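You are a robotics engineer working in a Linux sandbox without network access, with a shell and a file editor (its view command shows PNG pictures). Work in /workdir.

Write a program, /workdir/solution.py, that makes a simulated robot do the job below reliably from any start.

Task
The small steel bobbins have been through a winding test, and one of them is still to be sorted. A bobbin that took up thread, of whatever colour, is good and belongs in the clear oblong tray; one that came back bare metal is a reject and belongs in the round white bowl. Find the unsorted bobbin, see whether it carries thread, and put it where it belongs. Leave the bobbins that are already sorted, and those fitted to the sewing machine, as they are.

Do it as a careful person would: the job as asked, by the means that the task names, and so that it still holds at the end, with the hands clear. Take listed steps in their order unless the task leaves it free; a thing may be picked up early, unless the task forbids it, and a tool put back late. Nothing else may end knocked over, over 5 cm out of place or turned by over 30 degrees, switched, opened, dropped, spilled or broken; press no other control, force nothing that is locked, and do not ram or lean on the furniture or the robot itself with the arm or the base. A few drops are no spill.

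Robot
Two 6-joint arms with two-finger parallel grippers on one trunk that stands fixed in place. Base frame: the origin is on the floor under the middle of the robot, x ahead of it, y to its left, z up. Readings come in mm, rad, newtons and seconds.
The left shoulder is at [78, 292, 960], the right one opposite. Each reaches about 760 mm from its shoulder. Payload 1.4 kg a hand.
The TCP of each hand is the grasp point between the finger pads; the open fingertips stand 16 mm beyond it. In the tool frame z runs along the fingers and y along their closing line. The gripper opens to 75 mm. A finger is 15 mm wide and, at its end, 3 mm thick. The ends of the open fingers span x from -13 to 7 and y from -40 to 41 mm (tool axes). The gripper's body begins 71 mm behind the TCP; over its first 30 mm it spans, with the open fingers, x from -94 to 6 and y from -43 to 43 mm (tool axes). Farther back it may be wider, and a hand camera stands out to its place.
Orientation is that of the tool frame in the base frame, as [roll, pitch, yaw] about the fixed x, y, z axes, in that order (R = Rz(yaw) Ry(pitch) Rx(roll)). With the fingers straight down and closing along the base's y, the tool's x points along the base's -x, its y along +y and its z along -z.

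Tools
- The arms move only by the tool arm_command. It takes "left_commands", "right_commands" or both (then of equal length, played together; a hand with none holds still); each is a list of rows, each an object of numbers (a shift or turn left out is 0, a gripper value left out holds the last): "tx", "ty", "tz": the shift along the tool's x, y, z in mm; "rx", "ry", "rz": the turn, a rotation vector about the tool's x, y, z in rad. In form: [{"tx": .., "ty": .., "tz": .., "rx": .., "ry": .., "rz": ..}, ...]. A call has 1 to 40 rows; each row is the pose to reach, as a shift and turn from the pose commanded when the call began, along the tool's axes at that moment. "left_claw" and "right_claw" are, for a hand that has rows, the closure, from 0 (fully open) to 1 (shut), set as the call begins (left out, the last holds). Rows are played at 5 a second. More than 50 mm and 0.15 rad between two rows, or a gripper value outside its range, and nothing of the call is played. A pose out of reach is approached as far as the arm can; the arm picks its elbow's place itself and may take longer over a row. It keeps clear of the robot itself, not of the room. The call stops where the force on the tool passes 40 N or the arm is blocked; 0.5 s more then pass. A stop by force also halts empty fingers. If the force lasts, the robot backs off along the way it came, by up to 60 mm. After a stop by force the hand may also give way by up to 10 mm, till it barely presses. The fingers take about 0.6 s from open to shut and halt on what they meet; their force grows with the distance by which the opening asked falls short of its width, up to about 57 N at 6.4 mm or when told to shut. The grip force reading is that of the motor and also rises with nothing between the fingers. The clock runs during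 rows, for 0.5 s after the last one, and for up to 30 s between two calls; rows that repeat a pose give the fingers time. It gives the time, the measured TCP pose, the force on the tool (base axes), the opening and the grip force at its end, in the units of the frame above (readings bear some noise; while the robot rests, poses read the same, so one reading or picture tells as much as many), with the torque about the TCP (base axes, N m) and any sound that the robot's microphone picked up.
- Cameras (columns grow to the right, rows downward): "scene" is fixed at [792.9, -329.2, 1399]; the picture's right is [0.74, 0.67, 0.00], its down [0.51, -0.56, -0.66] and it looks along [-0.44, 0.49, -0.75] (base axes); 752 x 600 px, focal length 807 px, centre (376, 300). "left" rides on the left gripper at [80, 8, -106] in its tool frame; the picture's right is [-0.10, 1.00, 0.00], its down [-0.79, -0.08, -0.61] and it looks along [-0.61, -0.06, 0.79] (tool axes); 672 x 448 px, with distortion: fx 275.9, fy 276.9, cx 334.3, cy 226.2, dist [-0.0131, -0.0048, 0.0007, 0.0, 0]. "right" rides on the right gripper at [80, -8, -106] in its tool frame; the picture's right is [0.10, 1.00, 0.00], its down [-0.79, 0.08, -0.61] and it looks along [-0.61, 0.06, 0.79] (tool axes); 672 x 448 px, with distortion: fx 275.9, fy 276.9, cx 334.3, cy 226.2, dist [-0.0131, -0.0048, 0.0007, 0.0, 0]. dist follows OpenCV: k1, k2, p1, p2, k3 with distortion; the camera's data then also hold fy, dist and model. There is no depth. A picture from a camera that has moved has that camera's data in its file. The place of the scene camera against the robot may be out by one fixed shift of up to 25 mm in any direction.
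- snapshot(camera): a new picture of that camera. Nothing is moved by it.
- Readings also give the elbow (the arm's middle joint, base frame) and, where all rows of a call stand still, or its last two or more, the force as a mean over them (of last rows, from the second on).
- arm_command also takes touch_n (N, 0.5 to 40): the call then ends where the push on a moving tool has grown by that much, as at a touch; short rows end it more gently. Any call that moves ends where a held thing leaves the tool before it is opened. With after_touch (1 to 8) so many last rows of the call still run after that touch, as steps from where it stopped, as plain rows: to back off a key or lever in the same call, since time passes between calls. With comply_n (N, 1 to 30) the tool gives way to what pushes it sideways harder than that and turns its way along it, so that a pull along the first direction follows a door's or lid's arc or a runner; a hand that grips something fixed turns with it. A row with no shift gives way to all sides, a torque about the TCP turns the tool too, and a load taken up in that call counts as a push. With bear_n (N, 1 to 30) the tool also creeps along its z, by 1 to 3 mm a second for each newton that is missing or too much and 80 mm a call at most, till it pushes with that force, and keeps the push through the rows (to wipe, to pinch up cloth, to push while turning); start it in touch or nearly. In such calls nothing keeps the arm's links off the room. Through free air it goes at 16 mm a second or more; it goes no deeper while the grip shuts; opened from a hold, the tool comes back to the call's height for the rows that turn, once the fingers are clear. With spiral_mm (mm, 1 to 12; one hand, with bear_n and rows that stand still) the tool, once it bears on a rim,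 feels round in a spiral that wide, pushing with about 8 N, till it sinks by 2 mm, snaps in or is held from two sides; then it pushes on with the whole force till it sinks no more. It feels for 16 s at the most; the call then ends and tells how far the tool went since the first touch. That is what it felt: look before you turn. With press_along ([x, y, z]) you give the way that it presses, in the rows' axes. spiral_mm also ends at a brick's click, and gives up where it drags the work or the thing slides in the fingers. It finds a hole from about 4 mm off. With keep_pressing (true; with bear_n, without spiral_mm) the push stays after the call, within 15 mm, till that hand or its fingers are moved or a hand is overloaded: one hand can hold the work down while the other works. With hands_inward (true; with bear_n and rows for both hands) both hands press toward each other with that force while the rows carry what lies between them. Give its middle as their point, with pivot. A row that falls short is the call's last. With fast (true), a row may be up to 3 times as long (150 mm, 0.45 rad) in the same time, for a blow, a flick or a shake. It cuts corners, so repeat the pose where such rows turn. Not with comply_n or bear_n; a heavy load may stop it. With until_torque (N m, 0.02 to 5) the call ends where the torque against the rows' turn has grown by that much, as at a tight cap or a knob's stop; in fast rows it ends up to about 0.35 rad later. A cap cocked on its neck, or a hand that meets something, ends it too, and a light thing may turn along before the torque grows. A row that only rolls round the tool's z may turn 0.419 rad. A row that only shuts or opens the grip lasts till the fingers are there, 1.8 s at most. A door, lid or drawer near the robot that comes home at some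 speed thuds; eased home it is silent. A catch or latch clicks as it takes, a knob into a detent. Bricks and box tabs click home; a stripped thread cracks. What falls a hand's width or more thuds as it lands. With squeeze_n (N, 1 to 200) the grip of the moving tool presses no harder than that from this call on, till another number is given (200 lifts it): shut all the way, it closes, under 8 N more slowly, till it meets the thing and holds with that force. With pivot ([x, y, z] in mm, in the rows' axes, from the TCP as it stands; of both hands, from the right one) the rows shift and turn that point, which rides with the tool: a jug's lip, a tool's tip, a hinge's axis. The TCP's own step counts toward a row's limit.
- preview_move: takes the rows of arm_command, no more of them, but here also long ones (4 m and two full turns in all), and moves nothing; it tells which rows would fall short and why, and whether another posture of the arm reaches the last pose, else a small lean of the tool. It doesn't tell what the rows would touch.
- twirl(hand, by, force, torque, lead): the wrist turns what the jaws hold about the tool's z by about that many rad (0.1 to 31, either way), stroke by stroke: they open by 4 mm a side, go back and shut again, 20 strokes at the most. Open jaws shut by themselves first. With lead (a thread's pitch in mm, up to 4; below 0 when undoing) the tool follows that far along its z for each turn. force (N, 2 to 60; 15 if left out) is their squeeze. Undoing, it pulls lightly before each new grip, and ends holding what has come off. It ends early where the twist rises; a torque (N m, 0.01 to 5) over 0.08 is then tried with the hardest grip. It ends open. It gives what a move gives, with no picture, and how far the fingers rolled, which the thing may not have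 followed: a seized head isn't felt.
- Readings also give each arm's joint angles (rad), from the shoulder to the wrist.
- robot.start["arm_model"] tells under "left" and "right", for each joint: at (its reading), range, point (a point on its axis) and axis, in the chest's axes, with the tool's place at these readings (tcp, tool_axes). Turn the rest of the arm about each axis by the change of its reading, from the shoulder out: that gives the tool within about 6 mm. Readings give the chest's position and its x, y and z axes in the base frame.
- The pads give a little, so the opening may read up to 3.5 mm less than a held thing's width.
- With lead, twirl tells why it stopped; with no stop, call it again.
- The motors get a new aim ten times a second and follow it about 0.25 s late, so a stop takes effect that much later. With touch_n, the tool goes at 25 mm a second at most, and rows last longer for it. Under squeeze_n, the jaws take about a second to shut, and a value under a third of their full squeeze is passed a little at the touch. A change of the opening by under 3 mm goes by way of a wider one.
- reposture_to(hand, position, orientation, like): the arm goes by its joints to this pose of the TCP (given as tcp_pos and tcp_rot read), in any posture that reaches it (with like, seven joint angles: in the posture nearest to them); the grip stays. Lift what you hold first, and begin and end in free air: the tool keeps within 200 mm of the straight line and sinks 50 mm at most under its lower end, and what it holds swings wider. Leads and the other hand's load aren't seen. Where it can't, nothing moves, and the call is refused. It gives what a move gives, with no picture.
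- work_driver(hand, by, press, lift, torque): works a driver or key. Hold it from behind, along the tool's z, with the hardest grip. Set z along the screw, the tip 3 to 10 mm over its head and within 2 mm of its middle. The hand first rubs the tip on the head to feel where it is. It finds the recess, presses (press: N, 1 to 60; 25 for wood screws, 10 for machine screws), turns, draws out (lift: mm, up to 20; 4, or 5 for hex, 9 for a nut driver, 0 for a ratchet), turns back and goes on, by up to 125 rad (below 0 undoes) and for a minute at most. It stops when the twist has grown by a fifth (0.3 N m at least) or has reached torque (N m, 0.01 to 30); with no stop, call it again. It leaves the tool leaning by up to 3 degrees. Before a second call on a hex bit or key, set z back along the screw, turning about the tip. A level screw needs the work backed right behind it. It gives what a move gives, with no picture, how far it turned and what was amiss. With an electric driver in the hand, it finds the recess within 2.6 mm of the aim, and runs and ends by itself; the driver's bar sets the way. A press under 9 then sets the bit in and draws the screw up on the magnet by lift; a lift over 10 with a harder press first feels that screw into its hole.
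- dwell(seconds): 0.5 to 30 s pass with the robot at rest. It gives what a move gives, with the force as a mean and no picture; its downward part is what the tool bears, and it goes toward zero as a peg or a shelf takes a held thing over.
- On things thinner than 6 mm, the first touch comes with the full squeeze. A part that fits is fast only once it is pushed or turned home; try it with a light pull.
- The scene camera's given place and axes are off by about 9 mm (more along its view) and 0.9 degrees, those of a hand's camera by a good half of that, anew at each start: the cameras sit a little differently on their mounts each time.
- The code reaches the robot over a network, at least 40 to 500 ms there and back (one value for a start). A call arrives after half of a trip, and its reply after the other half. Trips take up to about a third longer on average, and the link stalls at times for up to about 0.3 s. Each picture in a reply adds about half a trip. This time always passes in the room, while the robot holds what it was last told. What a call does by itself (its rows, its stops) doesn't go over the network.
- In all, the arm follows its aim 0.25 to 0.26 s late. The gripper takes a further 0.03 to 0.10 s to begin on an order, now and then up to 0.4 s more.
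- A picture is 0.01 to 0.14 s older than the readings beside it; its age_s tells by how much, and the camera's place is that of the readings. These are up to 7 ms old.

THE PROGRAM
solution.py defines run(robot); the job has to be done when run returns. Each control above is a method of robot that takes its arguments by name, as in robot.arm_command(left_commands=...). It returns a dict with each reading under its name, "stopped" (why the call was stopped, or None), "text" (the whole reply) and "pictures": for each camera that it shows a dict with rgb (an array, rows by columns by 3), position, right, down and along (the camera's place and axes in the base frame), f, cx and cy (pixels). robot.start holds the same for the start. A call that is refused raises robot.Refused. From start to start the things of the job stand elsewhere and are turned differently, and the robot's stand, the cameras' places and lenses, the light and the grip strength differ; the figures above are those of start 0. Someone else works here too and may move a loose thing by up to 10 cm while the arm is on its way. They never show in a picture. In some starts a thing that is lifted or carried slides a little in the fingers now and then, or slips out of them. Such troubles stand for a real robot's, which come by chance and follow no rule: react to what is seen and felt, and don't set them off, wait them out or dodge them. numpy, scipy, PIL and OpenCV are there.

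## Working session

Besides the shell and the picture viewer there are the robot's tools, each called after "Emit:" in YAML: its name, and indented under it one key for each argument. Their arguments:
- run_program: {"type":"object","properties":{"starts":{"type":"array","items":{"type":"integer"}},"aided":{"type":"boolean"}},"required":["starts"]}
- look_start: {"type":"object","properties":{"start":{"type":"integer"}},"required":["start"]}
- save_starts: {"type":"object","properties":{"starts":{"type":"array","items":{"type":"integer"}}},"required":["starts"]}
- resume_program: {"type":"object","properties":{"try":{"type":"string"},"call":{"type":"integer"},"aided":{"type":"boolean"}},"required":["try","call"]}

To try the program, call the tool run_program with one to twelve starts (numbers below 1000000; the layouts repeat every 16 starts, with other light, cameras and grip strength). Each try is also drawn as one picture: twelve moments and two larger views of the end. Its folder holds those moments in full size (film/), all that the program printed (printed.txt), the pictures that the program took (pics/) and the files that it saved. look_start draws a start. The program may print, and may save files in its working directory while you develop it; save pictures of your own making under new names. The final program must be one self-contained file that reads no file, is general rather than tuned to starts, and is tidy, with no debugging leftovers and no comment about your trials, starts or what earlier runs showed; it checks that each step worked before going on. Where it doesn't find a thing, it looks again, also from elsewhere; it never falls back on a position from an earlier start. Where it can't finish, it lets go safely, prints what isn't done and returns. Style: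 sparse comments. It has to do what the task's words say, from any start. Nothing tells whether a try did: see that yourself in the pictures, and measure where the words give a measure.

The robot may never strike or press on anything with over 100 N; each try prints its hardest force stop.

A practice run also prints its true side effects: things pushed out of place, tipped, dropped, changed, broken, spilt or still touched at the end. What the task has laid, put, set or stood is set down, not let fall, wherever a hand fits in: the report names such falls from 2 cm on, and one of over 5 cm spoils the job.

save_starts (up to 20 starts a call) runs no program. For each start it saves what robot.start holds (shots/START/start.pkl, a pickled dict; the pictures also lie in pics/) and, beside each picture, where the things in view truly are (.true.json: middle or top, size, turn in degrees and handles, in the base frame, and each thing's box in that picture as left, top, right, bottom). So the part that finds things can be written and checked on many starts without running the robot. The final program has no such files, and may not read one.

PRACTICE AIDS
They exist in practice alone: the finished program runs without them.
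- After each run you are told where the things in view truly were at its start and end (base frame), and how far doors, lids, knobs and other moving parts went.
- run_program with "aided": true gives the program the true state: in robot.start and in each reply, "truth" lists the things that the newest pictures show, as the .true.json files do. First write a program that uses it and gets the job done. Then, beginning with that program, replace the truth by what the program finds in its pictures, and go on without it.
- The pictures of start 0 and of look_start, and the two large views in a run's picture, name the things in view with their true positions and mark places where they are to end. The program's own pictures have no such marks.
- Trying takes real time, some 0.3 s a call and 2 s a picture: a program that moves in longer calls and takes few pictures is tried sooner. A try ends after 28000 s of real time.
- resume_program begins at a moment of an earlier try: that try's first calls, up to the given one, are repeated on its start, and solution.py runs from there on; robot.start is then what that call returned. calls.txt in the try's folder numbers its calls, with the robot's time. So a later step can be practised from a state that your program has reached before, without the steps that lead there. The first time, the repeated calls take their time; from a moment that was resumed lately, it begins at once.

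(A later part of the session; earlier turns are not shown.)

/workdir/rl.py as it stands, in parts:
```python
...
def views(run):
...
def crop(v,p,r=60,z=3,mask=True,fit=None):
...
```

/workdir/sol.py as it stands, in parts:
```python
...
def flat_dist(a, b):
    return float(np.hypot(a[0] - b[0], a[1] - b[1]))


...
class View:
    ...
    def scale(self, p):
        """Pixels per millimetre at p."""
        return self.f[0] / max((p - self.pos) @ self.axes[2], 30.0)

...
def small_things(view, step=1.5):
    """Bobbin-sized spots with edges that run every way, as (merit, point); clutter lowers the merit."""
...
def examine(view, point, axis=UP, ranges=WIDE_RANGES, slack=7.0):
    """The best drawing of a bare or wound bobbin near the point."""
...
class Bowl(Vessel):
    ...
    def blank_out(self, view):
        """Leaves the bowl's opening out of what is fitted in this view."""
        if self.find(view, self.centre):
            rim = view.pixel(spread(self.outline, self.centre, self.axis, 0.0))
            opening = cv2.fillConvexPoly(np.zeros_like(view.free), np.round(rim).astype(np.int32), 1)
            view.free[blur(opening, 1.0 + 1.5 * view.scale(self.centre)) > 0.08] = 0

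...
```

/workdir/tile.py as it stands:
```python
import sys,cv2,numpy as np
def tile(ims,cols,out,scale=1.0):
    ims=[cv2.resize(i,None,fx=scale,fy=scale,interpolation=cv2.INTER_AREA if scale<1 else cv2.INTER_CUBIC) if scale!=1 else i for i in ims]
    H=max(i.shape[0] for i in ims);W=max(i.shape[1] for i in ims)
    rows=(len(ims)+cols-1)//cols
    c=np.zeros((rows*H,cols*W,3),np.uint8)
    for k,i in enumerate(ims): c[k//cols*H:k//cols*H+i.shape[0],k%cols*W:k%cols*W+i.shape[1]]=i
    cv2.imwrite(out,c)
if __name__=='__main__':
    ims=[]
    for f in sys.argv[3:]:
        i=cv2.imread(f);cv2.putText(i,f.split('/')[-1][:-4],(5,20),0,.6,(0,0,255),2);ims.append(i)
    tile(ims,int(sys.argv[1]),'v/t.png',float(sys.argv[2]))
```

```bash
cd /workdir && sed -n 45,200p runs/020_start12/full.txt | cut -c1-130; ls runs/020_start12/pics/*.png | wc -l
```

```text
> grasp
  #22 r t40.9 pos[514.8, -28.6, 767.6] F[1.1, -0.2, 2.5] o42.0   err [-1.3  0.1 -0.2] tilt 22
  #23 snap right
      close [-0.2  0.9  0.3] 0.78
   fit track [518.1 -26.5 754.4] [0.008 0.029 1.   ] 0.78 3.45
  #24 r t44.1 pos[516.2, -30.7, 767.2] F[-4.5, -2.4, 1.9] o19.2    #25 r t45.0 pos[516.0, -30.0, 767.3] F[-2.5, -1.0, 2.3] o19.2  
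  #26 r t47.2 pos[515.8, -28.4, 824.6] F[1.4, 0.9, -1.8] o19.2   err [ 1.1  0.1 -3. ] tilt 22
  #27 r t49.4 pos[402.1, -156.9, 828.7] F[5.2, 2.4, -1.4] o19.2   err [ 1.  -2.4  2.1] tilt 32
  #28 snap right
   find bowl [ 407.1 -150.1  786.5] [-0.01  0.03] [ 407.4 -151.2  749.5]
  #29 r t51.6 pos[400.2, -100.9, 826.2] F[-2.2, -1.5, -0.1] o19.2   err [-1.6  0.7 -0.4] tilt 32
  #30 r t52.8 pos[400.1, -100.5, 825.9] F[-2.9, -2.7, 0.7] o30.6   grip 30.0
  #31 r t55.1 pos[400.4, -100.8, 826.2] F[-3.4, -2.7, 0.6] o0.0   grip 0.0
  #32 r t56.3 pos[399.7, -101.6, 825.0] F[2.6, 1.5, -0.5] o0.0   err [-0.7 -0.8 -1.2] tilt 32
Looking again: the bobbin slipped out
> let_go
  #33 r t57.5 pos[399.5, -101.9, 824.8] F[3.6, 3.1, -1.9] o27.2   grip 27.0
  #34 r t59.2 pos[401.3, -100.7, 871.0] F[-0.3, -0.4, -1.9] o27.2   err [1.8 1.2 1. ] tilt 32
  #35 snap right
   find bowl [ 407.2 -150.9  789.8] [0.   0.03] [ 407.1 -152.1  752.9]
   fit loose_bobbin [414.6 -81.2 751.3] [0.02  0.04  0.999] 0.77 3.45
  #36 r t64.1 pos[267.0, -360.8, 970.8] F[-3.7, 2.4, -2.3] o27.2   err [-3.  -0.8  0.8] tilt 5
  #37 l t70.1 pos[415.7, -0.6, 875.3] F[-3.6, 2.4, 0.3] o75.0   err [ 0.7 -0.5  1.2] tilt 36
  #38 snap left
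   find bowl [ 399.7 -162.4  798.9] [-0.01  0.05] [ 400.  -164.4  762. ]
Looking again: no bobbin under the hand
> let_go
  #39 snap left
   find bowl [ 399.8 -161.6  799.4] [-0.01  0.05] [ 400.2 -163.5  762.4]
  #40 snap scene
   find bowl [ 406.9 -160.   789.8] [-0.01  0.03] [ 407.2 -161.2  752.8]
   fit loose_bobbin [408.8 -91.  746.6] [0.01  0.035 0.999] 0.75 3.45
  #41 l t81.5 pos[420.4, -6.4, 870.2] F[-3.2, 2.7, -0.4] o75.0   err [-1.   0.4 -3.9] tilt 36
  #42 snap left
   find bowl [ 399.9 -161.5  799. ] [-0.01  0.05] [ 400.3 -163.5  762.1]
Looking again: no bobbin under the hand
> let_go
  #43 snap left
   find bowl [ 400.  -161.9  798.6] [-0.01  0.05] [ 400.4 -163.9  761.7]
  #44 snap scene
   find bowl [ 406.1 -160.3  789.2] [-0.01  0.03] [ 406.5 -161.5  752.2]
   fit loose_bobbin [409.  -91.  746.9] [0.009 0.035 0.999] 0.75 3.45
  #45 l t91.5 pos[421.8, -6.3, 871.3] F[4.0, -3.9, -0.9] o75.0   err [ 0.4  0.5 -2.8] tilt 36
  #46 snap left
   find bowl [ 401.5 -161.5  799.5] [-0.01  0.06] [ 401.7 -163.5  762.6]
Looking again: no bobbin under the hand
> let_go
  #47 snap left
   find bowl [ 401.3 -161.9  799.3] [-0.01  0.06] [ 401.7 -163.9  762.3]
  #48 snap scene
   find bowl [ 406.4 -160.2  789.4] [-0.01  0.03] [ 406.7 -161.4  752.5]
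> arrived
  #49 l t97.7 pos[388.7, -138.2, 852.8] F[-6.1, 7.3, -0.8] o75.0   err [ 1.8 -3.2  1.8] tilt 22
  #50 snap left
   find bowl [ 402.  -157.9  794.7] [0.02 0.04] [ 401.1 -159.3  757.7]
      close [ 14.5  16.9 -16.5] 0.14
  #51 l t104.5 pos[377.3, -129.8, 879.8] F[4.2, -5.7, 1.3] o75.0   err [-2.3  0.6 -1.2] tilt 22
  #52 snap left
   find bowl [ 399.1 -157.1  794.9] [-0.03  0.09] [ 400.  -160.3  758. ]
      close [ 14.9  16.9 -16.8] 0.13
  #53 l t111.5 pos[382.1, -137.1, 831.8] F[-4.2, 6.7, -0.1] o75.0   err [-3.7  3.9 -4.2] tilt 22
  #54 snap left
   find bowl [ 401.1 -157.   795.6] [0.03 0.04] [ 400.1 -158.3  758.6]
      close [ 19.5  17.6 -14. ] 0.13
  #55 l t119.0 pos[384.8, -138.7, 886.7] F[-2.0, 3.0, -1.5] o75.0   err [ 2.7 -1.6  6.7] tilt 22
  #56 l t123.6 pos[270.1, 360.3, 972.5] F[-3.6, -2.6, -2.8] o75.0   err [0.1 0.3 2.5] tilt 5
  #57 snap scene
   find bowl [ 413.1 -157.8  795. ] [-0.02  0.05] [ 413.7 -159.7  758.1]
  #58 l t127.2 pos[398.1, 199.3, 934.8] F[-5.0, 2.0, -1.3] o75.0   err [-1.9 -0.7 -5.2] tilt 15
  #59 snap left
   find bowl [ 399.9 -170.9  795.3] [-0.03  0.07] [ 401.  -173.4  758.4]
  #60 l t131.6 pos[398.5, 18.3, 940.0] F[-4.7, 4.2, -2.6] o75.0   err [-1.5 -1.7  0. ] tilt 15
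  #61 snap left
   find bowl -
  #62 l t137.7 pos[499.3, -2.4, 899.8] F[-1.7, 0.1, 0.6] o75.0   err [-0.7 -2.4 -0.2] tilt 28
  #63 snap left
   find bowl [ 402.7 -163.   791. ] [-0.01  0.09] [ 402.9 -166.5  754.2]
  #64 l t141.3 pos[490.3, 202.7, 940.4] F[4.0, -1.5, 0.5] o75.0   err [0.3 2.7 0.4] tilt 45
  #65 snap left
   find bowl -
  #66 l t146.9 pos[268.0, 360.7, 966.0] F[0.6, 0.7, -0.7] o75.0   err [-2.   0.7 -4. ] tilt 5
  #67 r t149.4 pos[402.9, -200.1, 939.8] F[-2.1, -1.3, 0.6] o27.2   err [ 2.9 -0.1 -0.2] tilt 15
  #68 snap right
   find bowl [ 401.9 -152.   787.4] [ 0.01 -0.02] [ 401.6 -151.3  750.4]
  #69 r t154.2 pos[399.6, -20.1, 939.1] F[-7.1, -5.8, -2.0] o27.2   err [-0.4 -0.1 -0.9] tilt 15
  #70 snap right
   find bowl -
  #71 r t158.1 pos[498.0, 1.0, 900.6] F[-5.3, -3.5, -0.4] o27.2   err [-2.   1.   0.6] tilt 28
  #72 snap right
   find bowl -
  #73 r t163.1 pos[493.4, -199.6, 938.5] F[3.2, 0.6, 0.4] o27.2   err [ 3.4  0.4 -1.5] tilt 45
  #74 snap right
   find bowl -
  #75 r t168.4 pos[266.3, -361.5, 968.2] F[-0.6, 0.5, -1.1] o27.2   err [-3.7 -1.5 -1.8] tilt 5
  #76 snap left
   find bowl -
  #77 snap scene
   find bowl [ 412.9 -157.8  794.9] [-0.02  0.05] [ 413.5 -159.7  757.9]
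   fit loose_bobbin [409.2 -91.  747.1] [0.01  0.039 0.999] 0.73 3.45
  #78 l t177.8 pos[421.9, -6.0, 878.2] F[-2.3, 2.1, 0.0] o75.0   err [0.5 0.8 4.1] tilt 36
  #79 snap left
   find bowl [ 399.9 -162.2  798.6] [-0.01  0.05] [ 400.1 -164.2  761.7]
Looking again: no bobbin under the hand
> let_go
  #80 snap left
   find bowl [ 399.8 -163.1  798.3] [-0.01  0.06] [ 400.2 -165.3  761.3]
  #81 snap scene
   find bowl [ 406.4 -160.2  789.4] [-0.01  0.03] [ 406.8 -161.3  752.4]
   fit loose_bobbin [409.  -91.  746.9] [0.009 0.035 0.999] 0.75 3.45
  #82 l t188.9 pos[421.7, -6.8, 872.0] F[-1.4, 1.9, 0.1] o75.0   err [ 0.3 -0.  -2.1] tilt 36
  #83 snap left
   find bowl [ 399.9 -160.9  799.1] [-0.01  0.05] [ 400.2 -162.8  762.1]
Looking again: no bobbin under the hand
> let_go
  #84 snap left
   find bowl [ 399.7 -161.8  798.6] [-0.01  0.06] [ 399.9 -163.9  761.7]
  #85 snap scene
   find bowl [ 406.3 -160.2  789.3] [-0.01  0.03] [ 406.6 -161.4  752.4]
   fit loose_bobbin [409.1 -91.  747. ] [0.009 0.036 0.999] 0.75 3.45
  #86 l t198.0 pos[421.1, -6.8, 870.6] F[2.3, -2.3, -0.4] o75.0   err [-0.3 -0.  -3.5] tilt 36
  #87 snap left
   find bowl [ 402.1 -159.1  800.5] [-0.01  0.05] [ 402.3 -160.9  763.5]
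Looking again: no bobbin under the hand
> let_go
  #88 snap left
   find bowl [ 402.  -159.7  800.2] [-0.01  0.05] [ 402.3 -161.6  763.2]
  #89 snap scene
   find bowl [ 406.8 -160.   789.7] [-0.01  0.04] [ 407.1 -161.3  752.7]
> arrived
  #90 l t205.1 pos[388.4, -138.5, 854.6] F[-5.0, 6.5, -0.7] o75.0   err [ 1.1 -3.5  3.6] tilt 22
  #91 snap left
   find bowl [ 402.2 -158.1  794.4] [0.02 0.04] [ 401.3 -159.6  757.4]
      close [ 13.6  16.7 -16.8] 0.06
  #92 l t212.9 pos[375.5, -127.0, 878.5] F[2.3, -2.6, -0.4] o75.0   err [-2.6  1.3 -2.5] tilt 22
  #93 snap left
   find bowl [ 399.6 -157.4  797.2] [0.03 0.04] [ 398.4 -158.8  760.2]
      close [ 19.2  17.8 -15.4] 0.11
  #94 l t219.8 pos[386.0, -141.4, 831.6] F[4.3, -5.7, 0.7] o75.0   err [ 0.1  0.5 -4.4] tilt 22
  #95 snap left
   find bowl [ 403.1 -157.2  795.2] [0.03 0.04] [ 402.1 -158.8  758.2]
      close [ 19.4  18.4 -14.5] 0.13
  #96 l t228.2 pos[386.4, -141.0, 889.5] F[3.9, -4.2, 0.7] o75.0   err [ 2.2 -2.   9.5] tilt 22
  #97 l t232.7 pos[270.8, 362.5, 974.4] F[-1.7, -1.4, -2.4] o75.0   err [0.8 2.5 4.4] tilt 5
  #98 snap scene
   find bowl [ 412.6 -158.   794.5] [-0.02  0.05] [ 413.2 -159.8  757.6]
  #99 l t236.4 pos[397.0, 199.2, 937.8] F[-4.0, 1.4, -1.5] o75.0   err [-3.  -0.8 -2.2] tilt 15
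  #100 snap left
   find bowl [ 400.3 -172.6  793.7] [-0.03  0.07] [ 401.6 -175.3  756.8]
  #101 l t239.9 pos[396.7, 19.1, 938.0] F[-3.6, 4.0, -2.6] o75.0   err [-3.3 -0.9 -2. ] tilt 15
  #102 snap left
   find bowl [ 400.3 -161.4  796.3] [0.   0.06] [ 400.3 -163.7  759.4]
  #103 l t244.2 pos[501.3, -1.9, 900.0] F[-5.3, 3.5, 0.1] o75.0   err [ 1.3 -1.9  0. ] tilt 28
  #104 snap left
   find bowl [ 402.9 -163.3  790.6] [-0.02  0.1 ] [ 403.6 -166.9  753.8]
  #105 l t248.0 pos[491.6, 202.0, 940.9] F[2.6, -0.1, 0.3] o75.0   err [1.6 2.  0.9] tilt 45
  #106 snap left
59
```

```bash
cd /workdir && L=$(ls runs/020_start12/pics/*.png | sed -n 12,27p); python3 tile.py 4 0.55 $L
```

```text
(no output)
```

View /workdir/v/t.png

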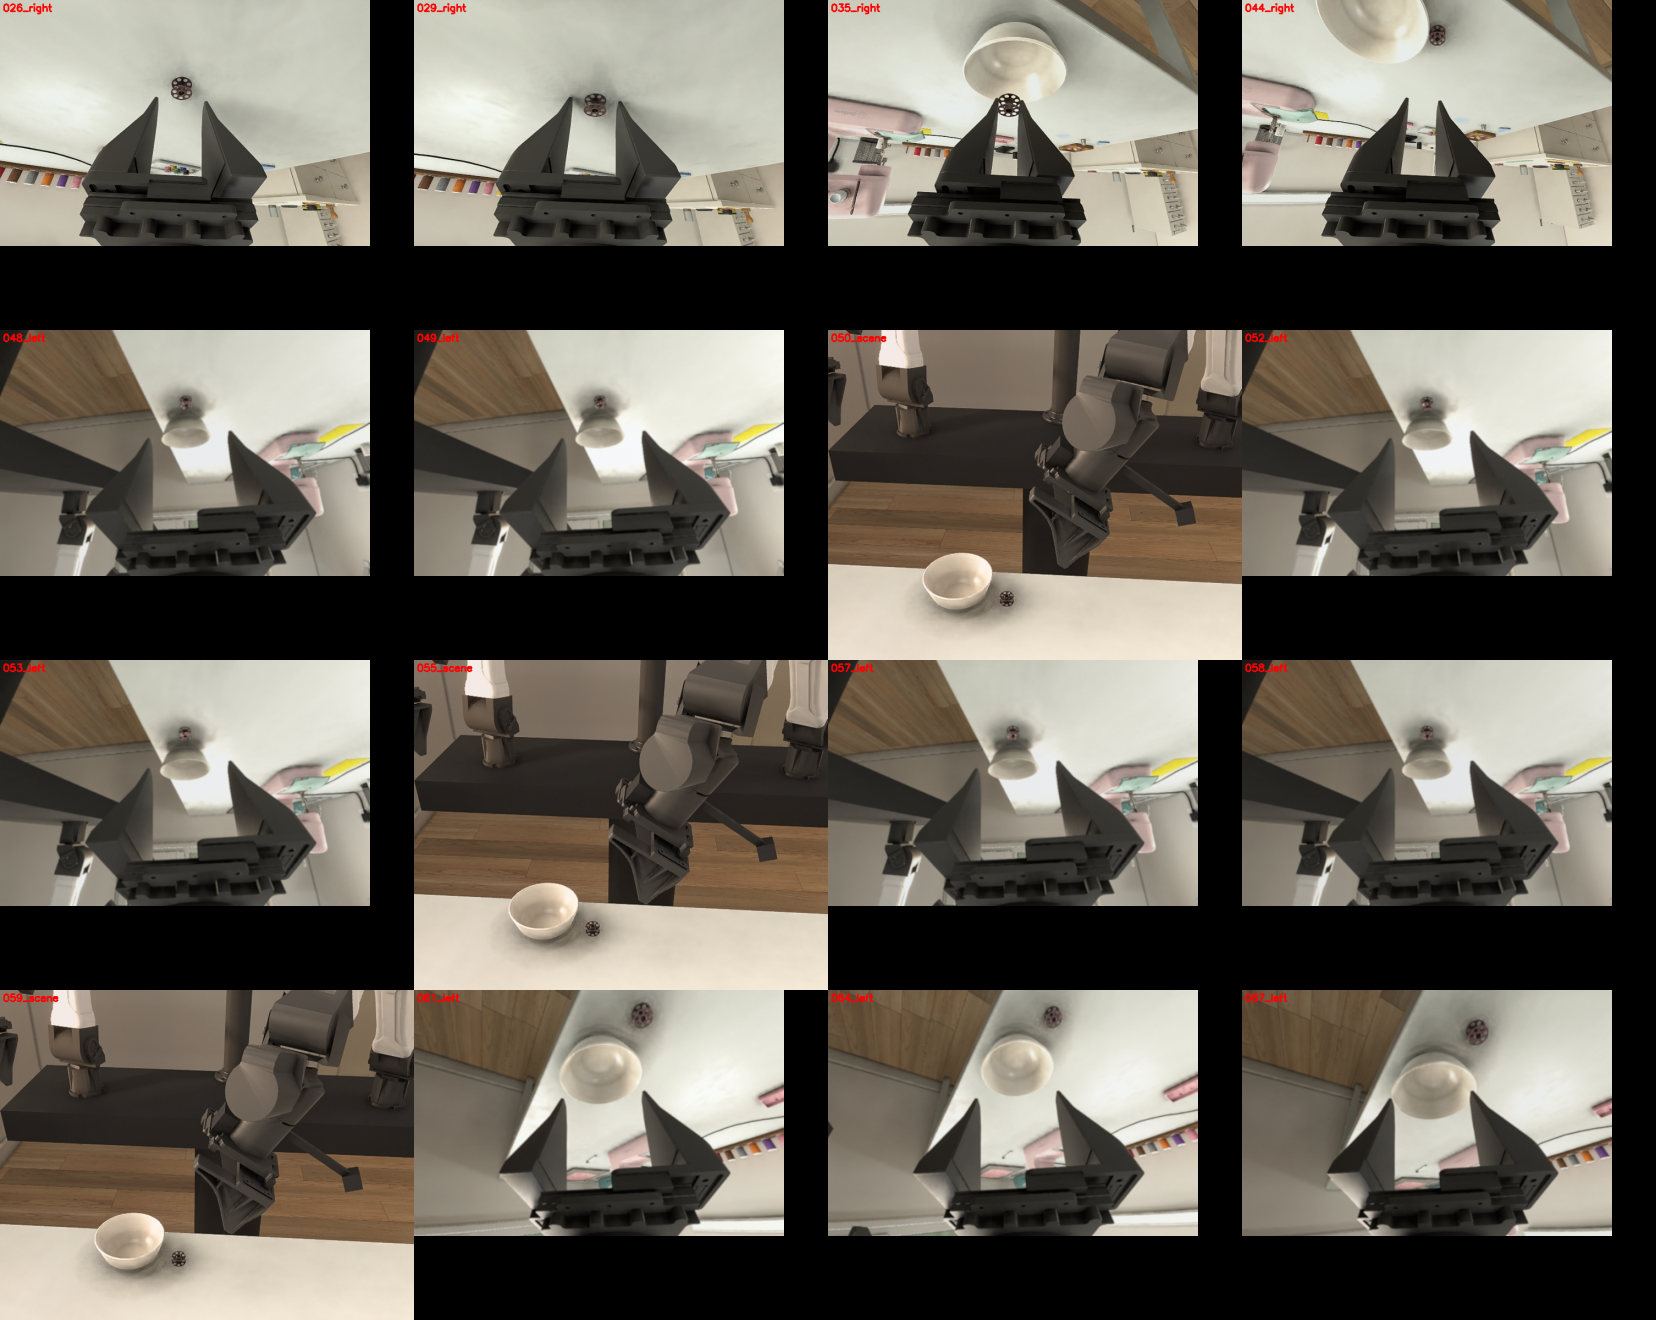

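```bash
cd /workdir && export OMP_NUM_THREADS=1 OPENBLAS_NUM_THREADS=1 && cat > t43.py <<'E'
from rl import *
run=sys.argv[1];P=np.array(list(map(float,sys.argv[2:5])));B=np.array(list(map(float,sys.argv[5:8])));ns=list(map(int,sys.argv[8:]))
ims=[]
for n,cam,a,v,after in views(run):
    if n not in ns: continue
    b=Bowl();b.centre=B;b.blank_out(v)
    c=small_things(v)
    print(n,cam,'grain',round(1/v.scale(P),2),[(round(m,2),p.round()[:2].tolist()) for m,p in c])
    near=[p for m,p in c if flat_dist(p,P)<35]
    f=examine(v,near[0] if near else P,slack=7 if near else 15)
    print('    ',f.centre.round(1),f.axis.round(2),round(f.match,2),f.core)
    ims.append(crop(v,f.centre,35,5,fit=None));ims.append(crop(v,f.centre,35,5,fit=f))
tile(ims,4,'v/t.png')
E
python3 t43.py 020_start12 408 -91 760 400 -162 798 35 38 42 46 50 52 61 63
```

```text
35 right grain 0.64 [(0.46, [410.0, -80.0]), (0.3, [854.0, -255.0]), (0.16, [894.0, -386.0]), (0.18, [645.0, 224.0]), (0.24, [597.0, 193.0])]
     [415.  -81.7 749.8] [0.02 0.04 1.  ] 0.77 3.45
38 left grain 0.92 [(0.33, [409.0, -98.0])]
     [411.3 -87.7 765.2] [-0.   -0.01  1.  ] 0.34 3.45
42 left grain 0.9 [(0.39, [410.0, -98.0])]
     [411.7 -94.5 749.3] [-0.06  0.08  1.  ] 0.52 8.4
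46 left grain 0.9 [(0.32, [411.0, -100.0])]
     [412.8 -89.5 763.7] [-0.    0.04  1.  ] 0.49 3.45
50 left grain 0.56 [(0.48, [410.0, -91.0]), (0.29, [789.0, -74.0]), (0.19, [731.0, -76.0])]
     [412.1 -90.5 755.1] [0.03 0.04 1.  ] 0.74 3.45
52 left grain 0.66 [(0.46, [410.0, -92.0]), (0.25, [791.0, -75.0])]
     [412.5 -92.1 754.1] [0.03 0.04 1.  ] 0.69 3.45
61 left grain 1.13 [(0.33, [408.0, -94.0]), (0.13, [793.0, 157.0]), (0.25, [635.0, 215.0]), (0.18, [685.0, 235.0]), (0.0, [758.0, 104.0])]
     [409.9 -95.7 755.5] [0.03 0.04 1.  ] 0.64 3.45
63 left grain 0.64 [(0.36, [414.0, -91.0]), (-0.02, [807.0, 164.0]), (-0.02, [771.0, 110.0]), (0.18, [900.0, 76.0])]
     [413.3 -83.9 762.9] [0.01 0.04 1.  ] 0.67 3.45
```

View /workdir/v/t.png

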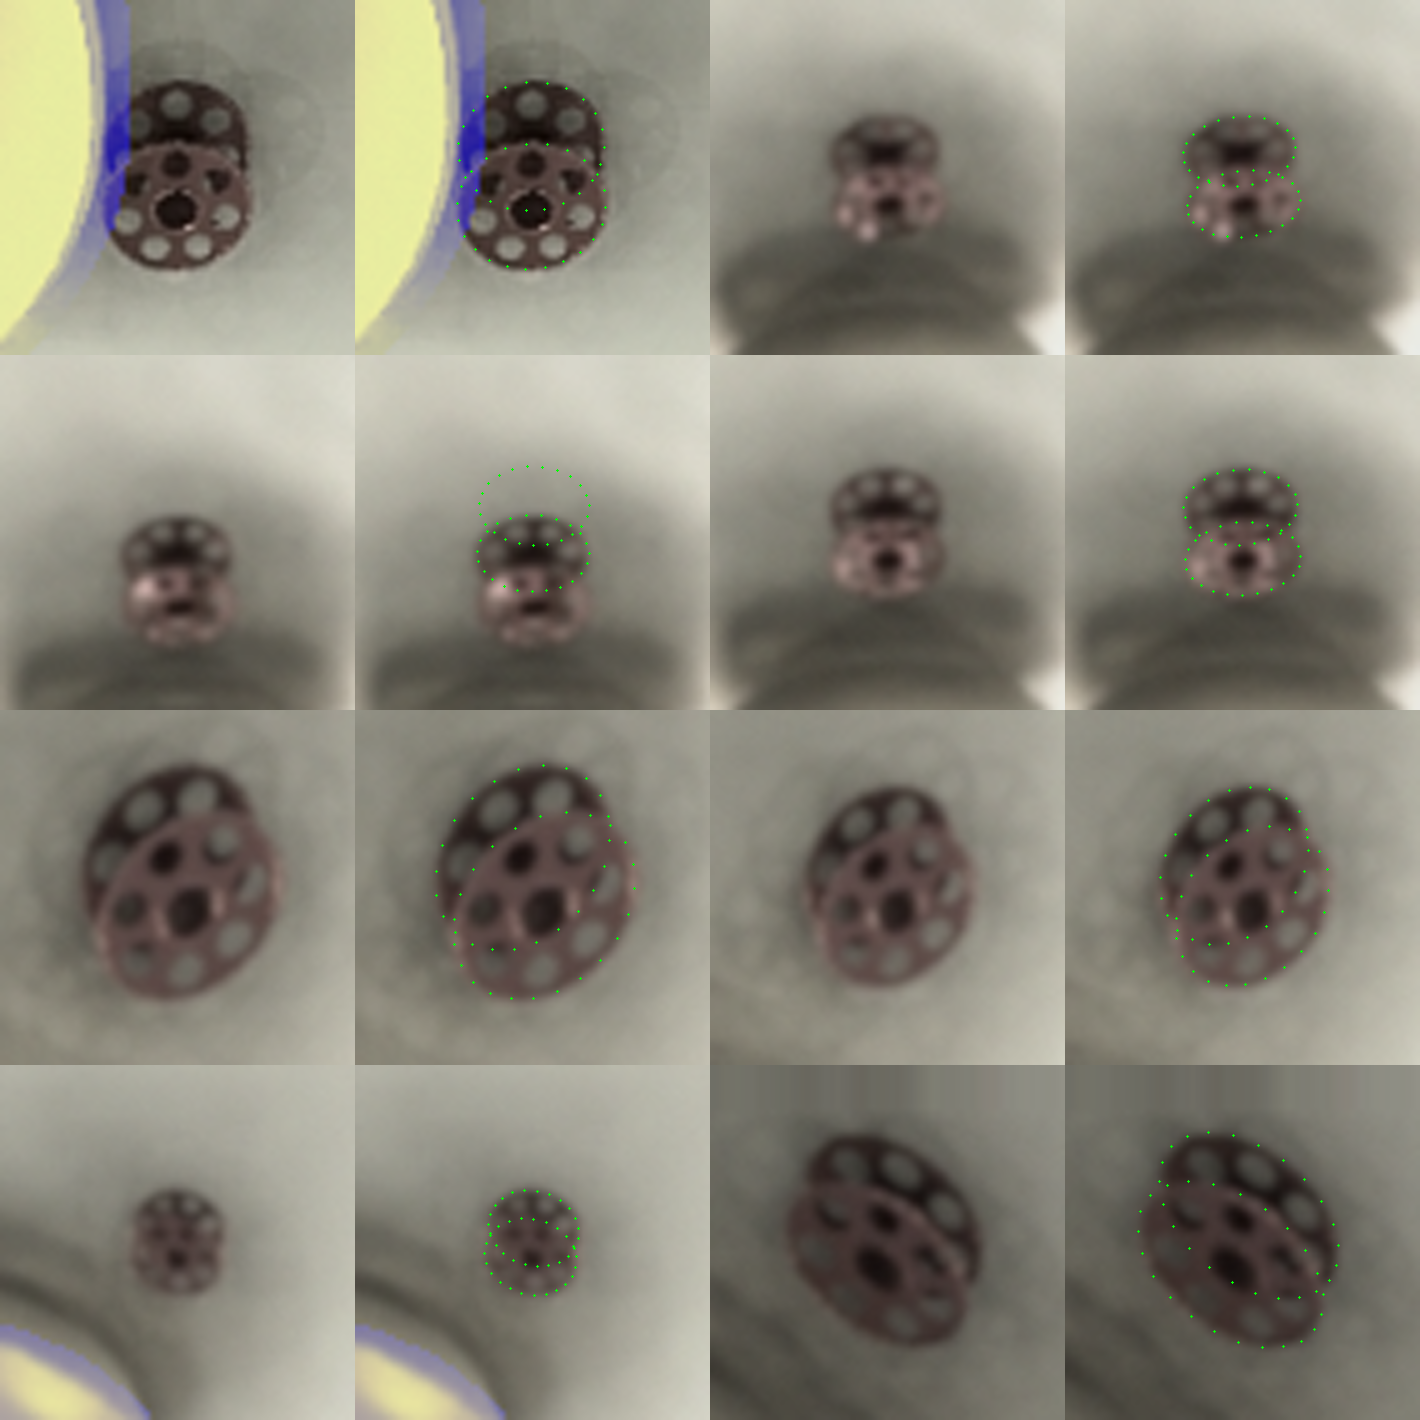

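```bash
cd /workdir && grep -h "evidence" runs/01[5-9]_*/full.txt runs/020_*/full.txt | awk '{print $2}' | sort -g | tr '\n' ' '; echo; sed -n 36,175p runs/020_start1/full.txt | cut -c1-120
```

```text
-1.54 -1.49 -1.48 -1.47 -1.46 -1.42 -1.4 -1.39 -1.36 -1.36 -1.34 -1.31 -1.31 -1.31 -1.3 -1.29 -1.28 -1.26 -1.25 -1.25 -1.25 -1.25 -1.24 -1.23 -1.23 -1.22 -1.22 -1.21 -1.21 -1.2 -1.2 -1.19 -1.18 -1.18 -1.18 -1.17 -1.17 -1.17 -1.17 -1.16 -1.16 -1.15 -1.15 -1.15 -1.14 -1.14 -1.14 -1.14 -1.13 -1.12 -1.11 -1.1 -1.1 -1.08 -1.07 -1.07 -1.07 -1.07 -1.06 -1.05 -1.05 -1.05 -1.04 -1.04 -1.04 -1.03 -1.03 -1.01 -1.01 -1.01 -1.0 -1.0 -1.0 -0.99 -0.99 -0.99 -0.98 -0.98 -0.98 -0.98 -0.98 -0.97 -0.97 -0.97 -0.97 -0.96 -0.96 -0.96 -0.96 -0.95 -0.94 -0.94 -0.94 -0.92 -0.91 -0.91 -0.9 -0.88 -0.87 -0.86 -0.86 -0.86 -0.82 -0.82 -0.81 -0.8 -0.8 -0.75 -0.74 -0.74 -0.7 -0.66 -0.66 -0.66 -0.63 -0.38 -0.24 -0.24 -0.22 0.15 
  #17 l t40.1 pos[532.2, 80.1, 814.0] F[0.0, 0.9, -1.9] o19.2   err [ 1.1 -0.6 -2.4] tilt 35
  #18 l t41.7 pos[553.0, 42.6, 813.3] F[-8.0, 4.9, 0.7] o19.2   err [-0.6  0.7 -0.7] tilt 35
  #19 l t43.1 pos[553.1, 42.6, 813.6] F[-2.9, 1.1, 0.8] o30.5   grip 30.0
  #20 l t45.6 pos[553.1, 42.4, 813.5] F[-3.2, 1.9, 0.3] o0.4   grip 0.0
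  #21 l t47.0 pos[553.5, 43.0, 813.4] F[5.1, -1.4, -0.1] o0.4   err [ 0.4  0.6 -0.1] tilt 35
Looking again: the bobbin slipped out
> let_go
  #22 l t48.4 pos[553.6, 43.1, 813.4] F[3.0, -1.9, -1.7] o27.2   grip 27.0
  #23 l t50.6 pos[555.1, 42.4, 870.2] F[2.5, -1.6, -1.7] o27.2   err [ 1.5 -0.7  0.2] tilt 35
  #24 snap left
   find bowl [590.3 -17.5 774.4] [ 0.08 -0.01] [587.5 -17.  737.5]
   fit loose_bobbin [562.5  41.4 743.3] [ 0.083 -0.024  0.996] 0.76 3.45
  #25 l t56.6 pos[511.2, 116.1, 877.0] F[3.9, -1.6, -0.7] o74.2   err [2.4 0.4 2.9] tilt 36
  #26 snap left
   find bowl [586.3 -22.6 770.4] [0.06 0.  ] [584.  -22.8 733.4]
   fit loose_bobbin [559.1  34.9 737.8] [ 0.082 -0.015  0.997] 0.75 3.45
  #27 l t61.5 pos[554.5, 42.9, 808.6] F[-6.7, 3.1, 0.4] o74.2   err [-1.   2.3  2.5] tilt 36
  #28 snap left
   find bowl -
      close [6.7 1.5 6.5] 0.64
   fit track [565.8  36.4 744.2] [ 0.079 -0.023  0.997] 0.64 3.45
  #29 l t66.4 pos[555.2, 41.6, 807.8] F[-4.1, 2.2, 0.9] o41.5   grip 42.0
  #30 l t68.2 pos[559.8, 41.3, 776.0] F[-5.9, 2.4, 1.3] o41.5   err [-2.4 -0.8 -1.6] tilt 36
  #31 snap left
   find bowl -
      close [ 18.7 -18.4  -5.8] 0.25
Looking again: the bobbin is no longer where it was
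> let_go
  #32 l t74.1 pos[560.6, 41.1, 866.0] F[-0.8, 0.5, -1.6] o41.5   err [ 0.8 -0.2 -4. ] tilt 36
  #33 snap left
   find bowl [590.6 -19.7 776.8] [ 0.08 -0.01] [587.8 -19.3 739.9]
   fit loose_bobbin [562.8  39.3 744.8] [ 0.069 -0.015  0.998] 0.77 3.45
  #34 l t79.2 pos[483.8, 83.6, 875.8] F[4.5, -0.9, -0.5] o74.7   err [-0.7 -0.8  1.7] tilt 36
  #35 snap left
   find bowl -
   fit loose_bobbin [560.4  38.7 735.3] [ 0.09  -0.023  0.996] 0.74 3.45
  #36 l t85.8 pos[565.3, 41.2, 812.0] F[2.2, -0.8, 2.1] o74.7   err [ 5.2 -4.5  8.4] tilt 37
  #37 snap left
   find bowl -
      close [  3.8 -10.6  -7.4] 0.31
Looking again: the bobbin is no longer where it was
> let_go
  #38 l t91.2 pos[551.7, 48.6, 867.8] F[11.2, -5.0, 0.1] o74.7   err [-0.2  0.6 -2.2] tilt 37
  #39 snap left
   find bowl [588.9 -26.9 778.9] [ 0.04 -0.03] [587.5 -25.9 741.9]
   fit loose_bobbin [563.4  39.1 750.2] [ 0.067 -0.017  0.998] 0.73 3.45
  #40 l t97.8 pos[487.8, 83.7, 871.8] F[-1.4, 0.6, -2.1] o74.7   err [-1.2  2.1 -2.3] tilt 36
  #41 snap left
   find bowl -
   fit loose_bobbin [560.7  38.3 735.8] [ 0.081 -0.025  0.996] 0.73 3.45
  #42 l t102.5 pos[554.4, 42.1, 804.8] F[-3.4, 1.2, 1.5] o74.7   err [0.2 0.4 0.8] tilt 38
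  #43 snap left
   find bowl -
      close [4.  1.6 8.5] 0.65
   fit track [564.7  39.9 744.3] [ 0.102 -0.018  0.995] 0.65 3.45
  #44 l t107.1 pos[555.2, 41.0, 804.4] F[-1.5, 2.1, 0.3] o41.8   grip 42.0
  #45 l t108.6 pos[557.7, 42.4, 778.9] F[0.0, -1.2, 2.3] o41.8   err [-0.5 -0.9  1.4] tilt 38
  #46 snap left
   find bowl -
      close [ 3.3  1.4 -0.8] 0.64
   fit track [568.1  41.3 743.5] [ 0.084 -0.019  0.996] 0.64 3.45
   evidence -0.63
   evidence -0.74
> grasp
  #47 l t116.7 pos[560.5, 44.8, 756.1] F[-5.5, 2.6, 0.1] o41.8   err [-1.1  0.1 -0.6] tilt 38
  #48 snap left
   find bowl -
      close [ 2.3 -1.3 -0.2] 0.62
   fit track [570.4  40.1 743.2] [ 0.072 -0.031  0.997] 0.62 3.45
  #49 l t119.5 pos[562.2, 43.7, 759.9] F[-0.3, 0.5, -2.5] o41.8   err [-1.7  0.3 -4.6] tilt 38
  #50 l t120.8 pos[562.9, 43.4, 757.3] F[-1.2, 0.0, 2.1] o41.8   err [-1.  -0.1  0.8] tilt 38
  #51 snap left
   find bowl -
      close [-1.  -0.1  0.3] 0.6
   fit track [569.4  40.  743.5] [ 0.067 -0.035  0.997] 0.6 3.45
  #52 l t125.1 pos[562.6, 43.6, 755.7] F[-2.3, 0.9, 0.7] o19.2    #53 l t126.3 pos[562.6, 43.6, 755.5] F[-2.0, 0.5, 2.5]
  #54 l t128.7 pos[563.1, 43.0, 815.0] F[-0.3, 1.0, -2.4] o19.2   err [ 0.1 -0.3 -2.3] tilt 38
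> deliver
  #55 l t130.7 pos[583.9, -22.0, 824.0] F[-9.8, 7.8, 0.7] o19.2   err [2.4 0.2 6.5] tilt 37
  #56 snap left
   find bowl [614.5 -33.6 776.6] [ 0.06 -0.02] [612.5 -32.7 739.7]
> relay
  #57 l t134.4 pos[455.6, 2.8, 817.0] F[4.8, -3.5, -2.0] o19.2   err [-0.4 -0.2 -1.2] tilt 29
  #58 snap left
   find bowl -
> set_down
  #59 l t137.7 pos[454.7, 4.3, 763.6] F[0.7, 0.3, 2.7] o19.2   err [-1.3  1.3 -2.6] tilt 29
  #60 l t139.1 pos[454.4, 4.0, 764.9] F[-3.2, 3.0, -1.0] o19.2   err [-1.6  1.  -1.3] tilt 29
  #61 l t140.5 pos[455.0, 3.7, 761.5] F[0.5, 0.3, 2.5] o19.2   err [ 0.6 -0.3  0.1] tilt 29
  #62 l t141.9 pos[456.1, 3.1, 761.3] F[-3.6, 3.1, 1.4] o19.2   err [ 1.1 -0.6  3.3] tilt 29
  #63 l t143.2 pos[458.2, 1.7, 761.1] F[-2.5, 2.0, 2.4] o19.2   err [ 2.1 -1.4  4.8] tilt 29
  #64 l t144.4 pos[458.0, 1.4, 759.2] F[-3.0, 2.5, 2.5] o27.2   grip 27.0
  #65 l t146.6 pos[459.9, 0.6, 829.9] F[0.2, 1.0, -1.7] o27.2   err [ 1.9 -0.8  0.7] tilt 29
  #66 l t148.4 pos[460.0, 2.0, 868.4] F[-0.7, 0.9, -1.6] o27.2   err [ 0.1  1.4 -1.6] tilt 29
  #67 snap left
   find bowl [613.9 -33.6 765.4] [ 0.05 -0.04] [612.2 -32.2 728.5]
   fit loose_bobbin [4.583e+02 3.000e-01 7.451e+02] [ 0.076 -0.033  0.997] 0.87 3.45
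  #68 l t152.6 pos[459.5, 2.6, 879.3] F[-1.6, 1.5, -2.4] o27.2   err [-0.5  0.6 -0.7] tilt 29
  #69 l t156.5 pos[266.3, 360.4, 970.5] F[2.4, -1.1, -1.4] o27.2   err [-3.7  0.4  0.5] tilt 5
  #70 r t160.5 pos[384.4, -46.8, 874.4] F[-2.9, -2.3, 0.1] o74.9   err [-2.9 -0.9  0.3] tilt 36
  #71 snap right
   find bowl [561.4 -43.1 810.4] [ 0.05 -0.07] [559.5 -40.6 773.5]
   fit loose_bobbin [458.6   1.3 762. ] [ 0.004 -0.069  0.998] 0.9 3.45
  #72 r t167.2 pos[271.1, -358.7, 970.7] F[-2.1, 0.5, -1.5] o74.9   err [1.1 1.3 0.7] tilt 5
  #73 l t171.2 pos[395.2, 48.0, 883.8] F[-2.7, 2.8, -0.2] o74.7   err [-1.8  0.5  3.3] tilt 34
  #74 snap left
   find bowl [613.3 -37.9 756.2] [ 0.04 -0.03] [611.7 -36.7 719.3]
   fit loose_bobbin [456.9  -2.8 735.2] [ 0.075 -0.038  0.997] 0.87 3.45
  #75 l t175.6 pos[527.3, 11.5, 869.7] F[6.3, -4.3, 3.0] o74.7   err [ 5.2 -6.5  8.7] tilt 22
  #76 snap left
   find bowl [609.7 -30.3 774.1] [ 0.06 -0.02] [607.3 -29.7 737.2]
  #77 l t178.6 pos[522.8, 13.8, 872.8] F[3.7, -1.7, 1.2] o74.7   err [-1.9  0.7 -7.2] tilt 22
  #78 l t182.8 pos[274.1, 360.7, 975.1] F[1.4, -0.4, -0.9] o74.7   err [4.1 0.7 5.1] tilt 5
  #79 r t186.8 pos[390.8, -50.9, 854.9] F[-2.6, -2.7, 0.0] o74.9   err [-2.1 -0.2  1.2] tilt 35
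  #80 snap right
   find bowl -
   fit loose_bobbin [459.1  -0.  762.5] [ 0.013 -0.068  0.998] 0.88 3.45
  #81 r t191.3 pos[546.6, -55.6, 862.0] F[-8.4, -3.3, -0.9] o74.9   err [1.2 4.6 1. ] tilt 22
  #82 snap right
   find bowl [609.3 -34.5 797. ] [-0.02 -0.03] [610.  -33.3 760.1]
  #83 r t195.2 pos[396.4, -45.6, 880.0] F[4.4, 2.1, 0.0] o74.9   err [ 1.2  2.5 -0.9] tilt 35
  #84 snap right
   find bowl [581.8 -40.7 804.6] [ 0.03 -0.07] [580.8 -38.2 767.7]
   fit loose_bobbin [459.1   1.7 762.1] [ 0.014 -0.057  0.998] 0.9 3.45
  #85 r t199.8 pos[457.8, -0.6, 831.9] F[-4.1, -3.5, 0.4] o74.9   err [2.4 0.5 1.1] tilt 29
  #86 snap right
      close [-3.5  0.  -1.8] 0.9
   fit track [455.6   1.8 760.3] [ 0.004 -0.065  0.998] 0.9 3.45
  #87 r t203.7 pos[457.8, -0.9, 830.6] F[-2.2, -1.8, 0.4] o41.9   grip 42.0
  #88 r t205.4 pos[451.2, -1.6, 790.8] F[3.3, 2.2, 0.1] o41.9   err [-0.7 -0.6 -3.2] tilt 29
  #89 snap right
      close [-0.8 -2.   0.4] 0.9
   fit track [ 4.547e+02 -2.000e-01  7.608e+02] [ 0.007 -0.059  0.998] 0.9 3.45
   evidence -1.14
   evidence -1.17
> grasp
  #90 r t209.9 pos[451.3, -4.4, 775.2] F[1.9, 2.2, 3.0] o41.9   err [ 0.3 -1.4  0.8] tilt 29
  #91 snap right
      close [ 1.7 -3.   0.1] 0.81
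   fit track [456.5  -3.2 760.9] [ 0.007 -0.061  0.998] 0.81 3.45
```

```bash
cd /workdir && grep -H "evidence" runs/01[5-9]_*/full.txt runs/020_*/full.txt | awk '$3>-0.7' ; ls runs/020_start1/pics/*.png | sed -n 10,26p; L=$(ls runs/020_start1/pics/*.png | sed -n 8,23p); python3 tile.py 4 0.6 $L
```

```text
runs/015_start2/full.txt:   evidence -0.66
runs/015_start2/full.txt:   evidence -0.22
runs/015_start2/full.txt:   evidence -0.24
runs/016_start2/full.txt:   evidence -0.66
runs/016_start2/full.txt:   evidence 0.15
runs/016_start2/full.txt:   evidence -0.24
runs/016_start2/full.txt:   evidence -0.38
runs/019_start126/full.txt:   evidence -0.66
runs/020_start1/full.txt:   evidence -0.63
runs/020_start1/pics/031_left.png
runs/020_start1/pics/035_left.png
runs/020_start1/pics/037_left.png
runs/020_start1/pics/042_left.png
runs/020_start1/pics/045_left.png
runs/020_start1/pics/047_left.png
runs/020_start1/pics/051_left.png
runs/020_start1/pics/054_left.png
runs/020_start1/pics/057_left.png
runs/020_start1/pics/059_left.png
runs/020_start1/pics/063_left.png
runs/020_start1/pics/066_left.png
runs/020_start1/pics/069_left.png
runs/020_start1/pics/075_left.png
runs/020_start1/pics/078_left.png
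runs/020_start1/pics/088_left.png
runs/020_start1/pics/093_right.png
```

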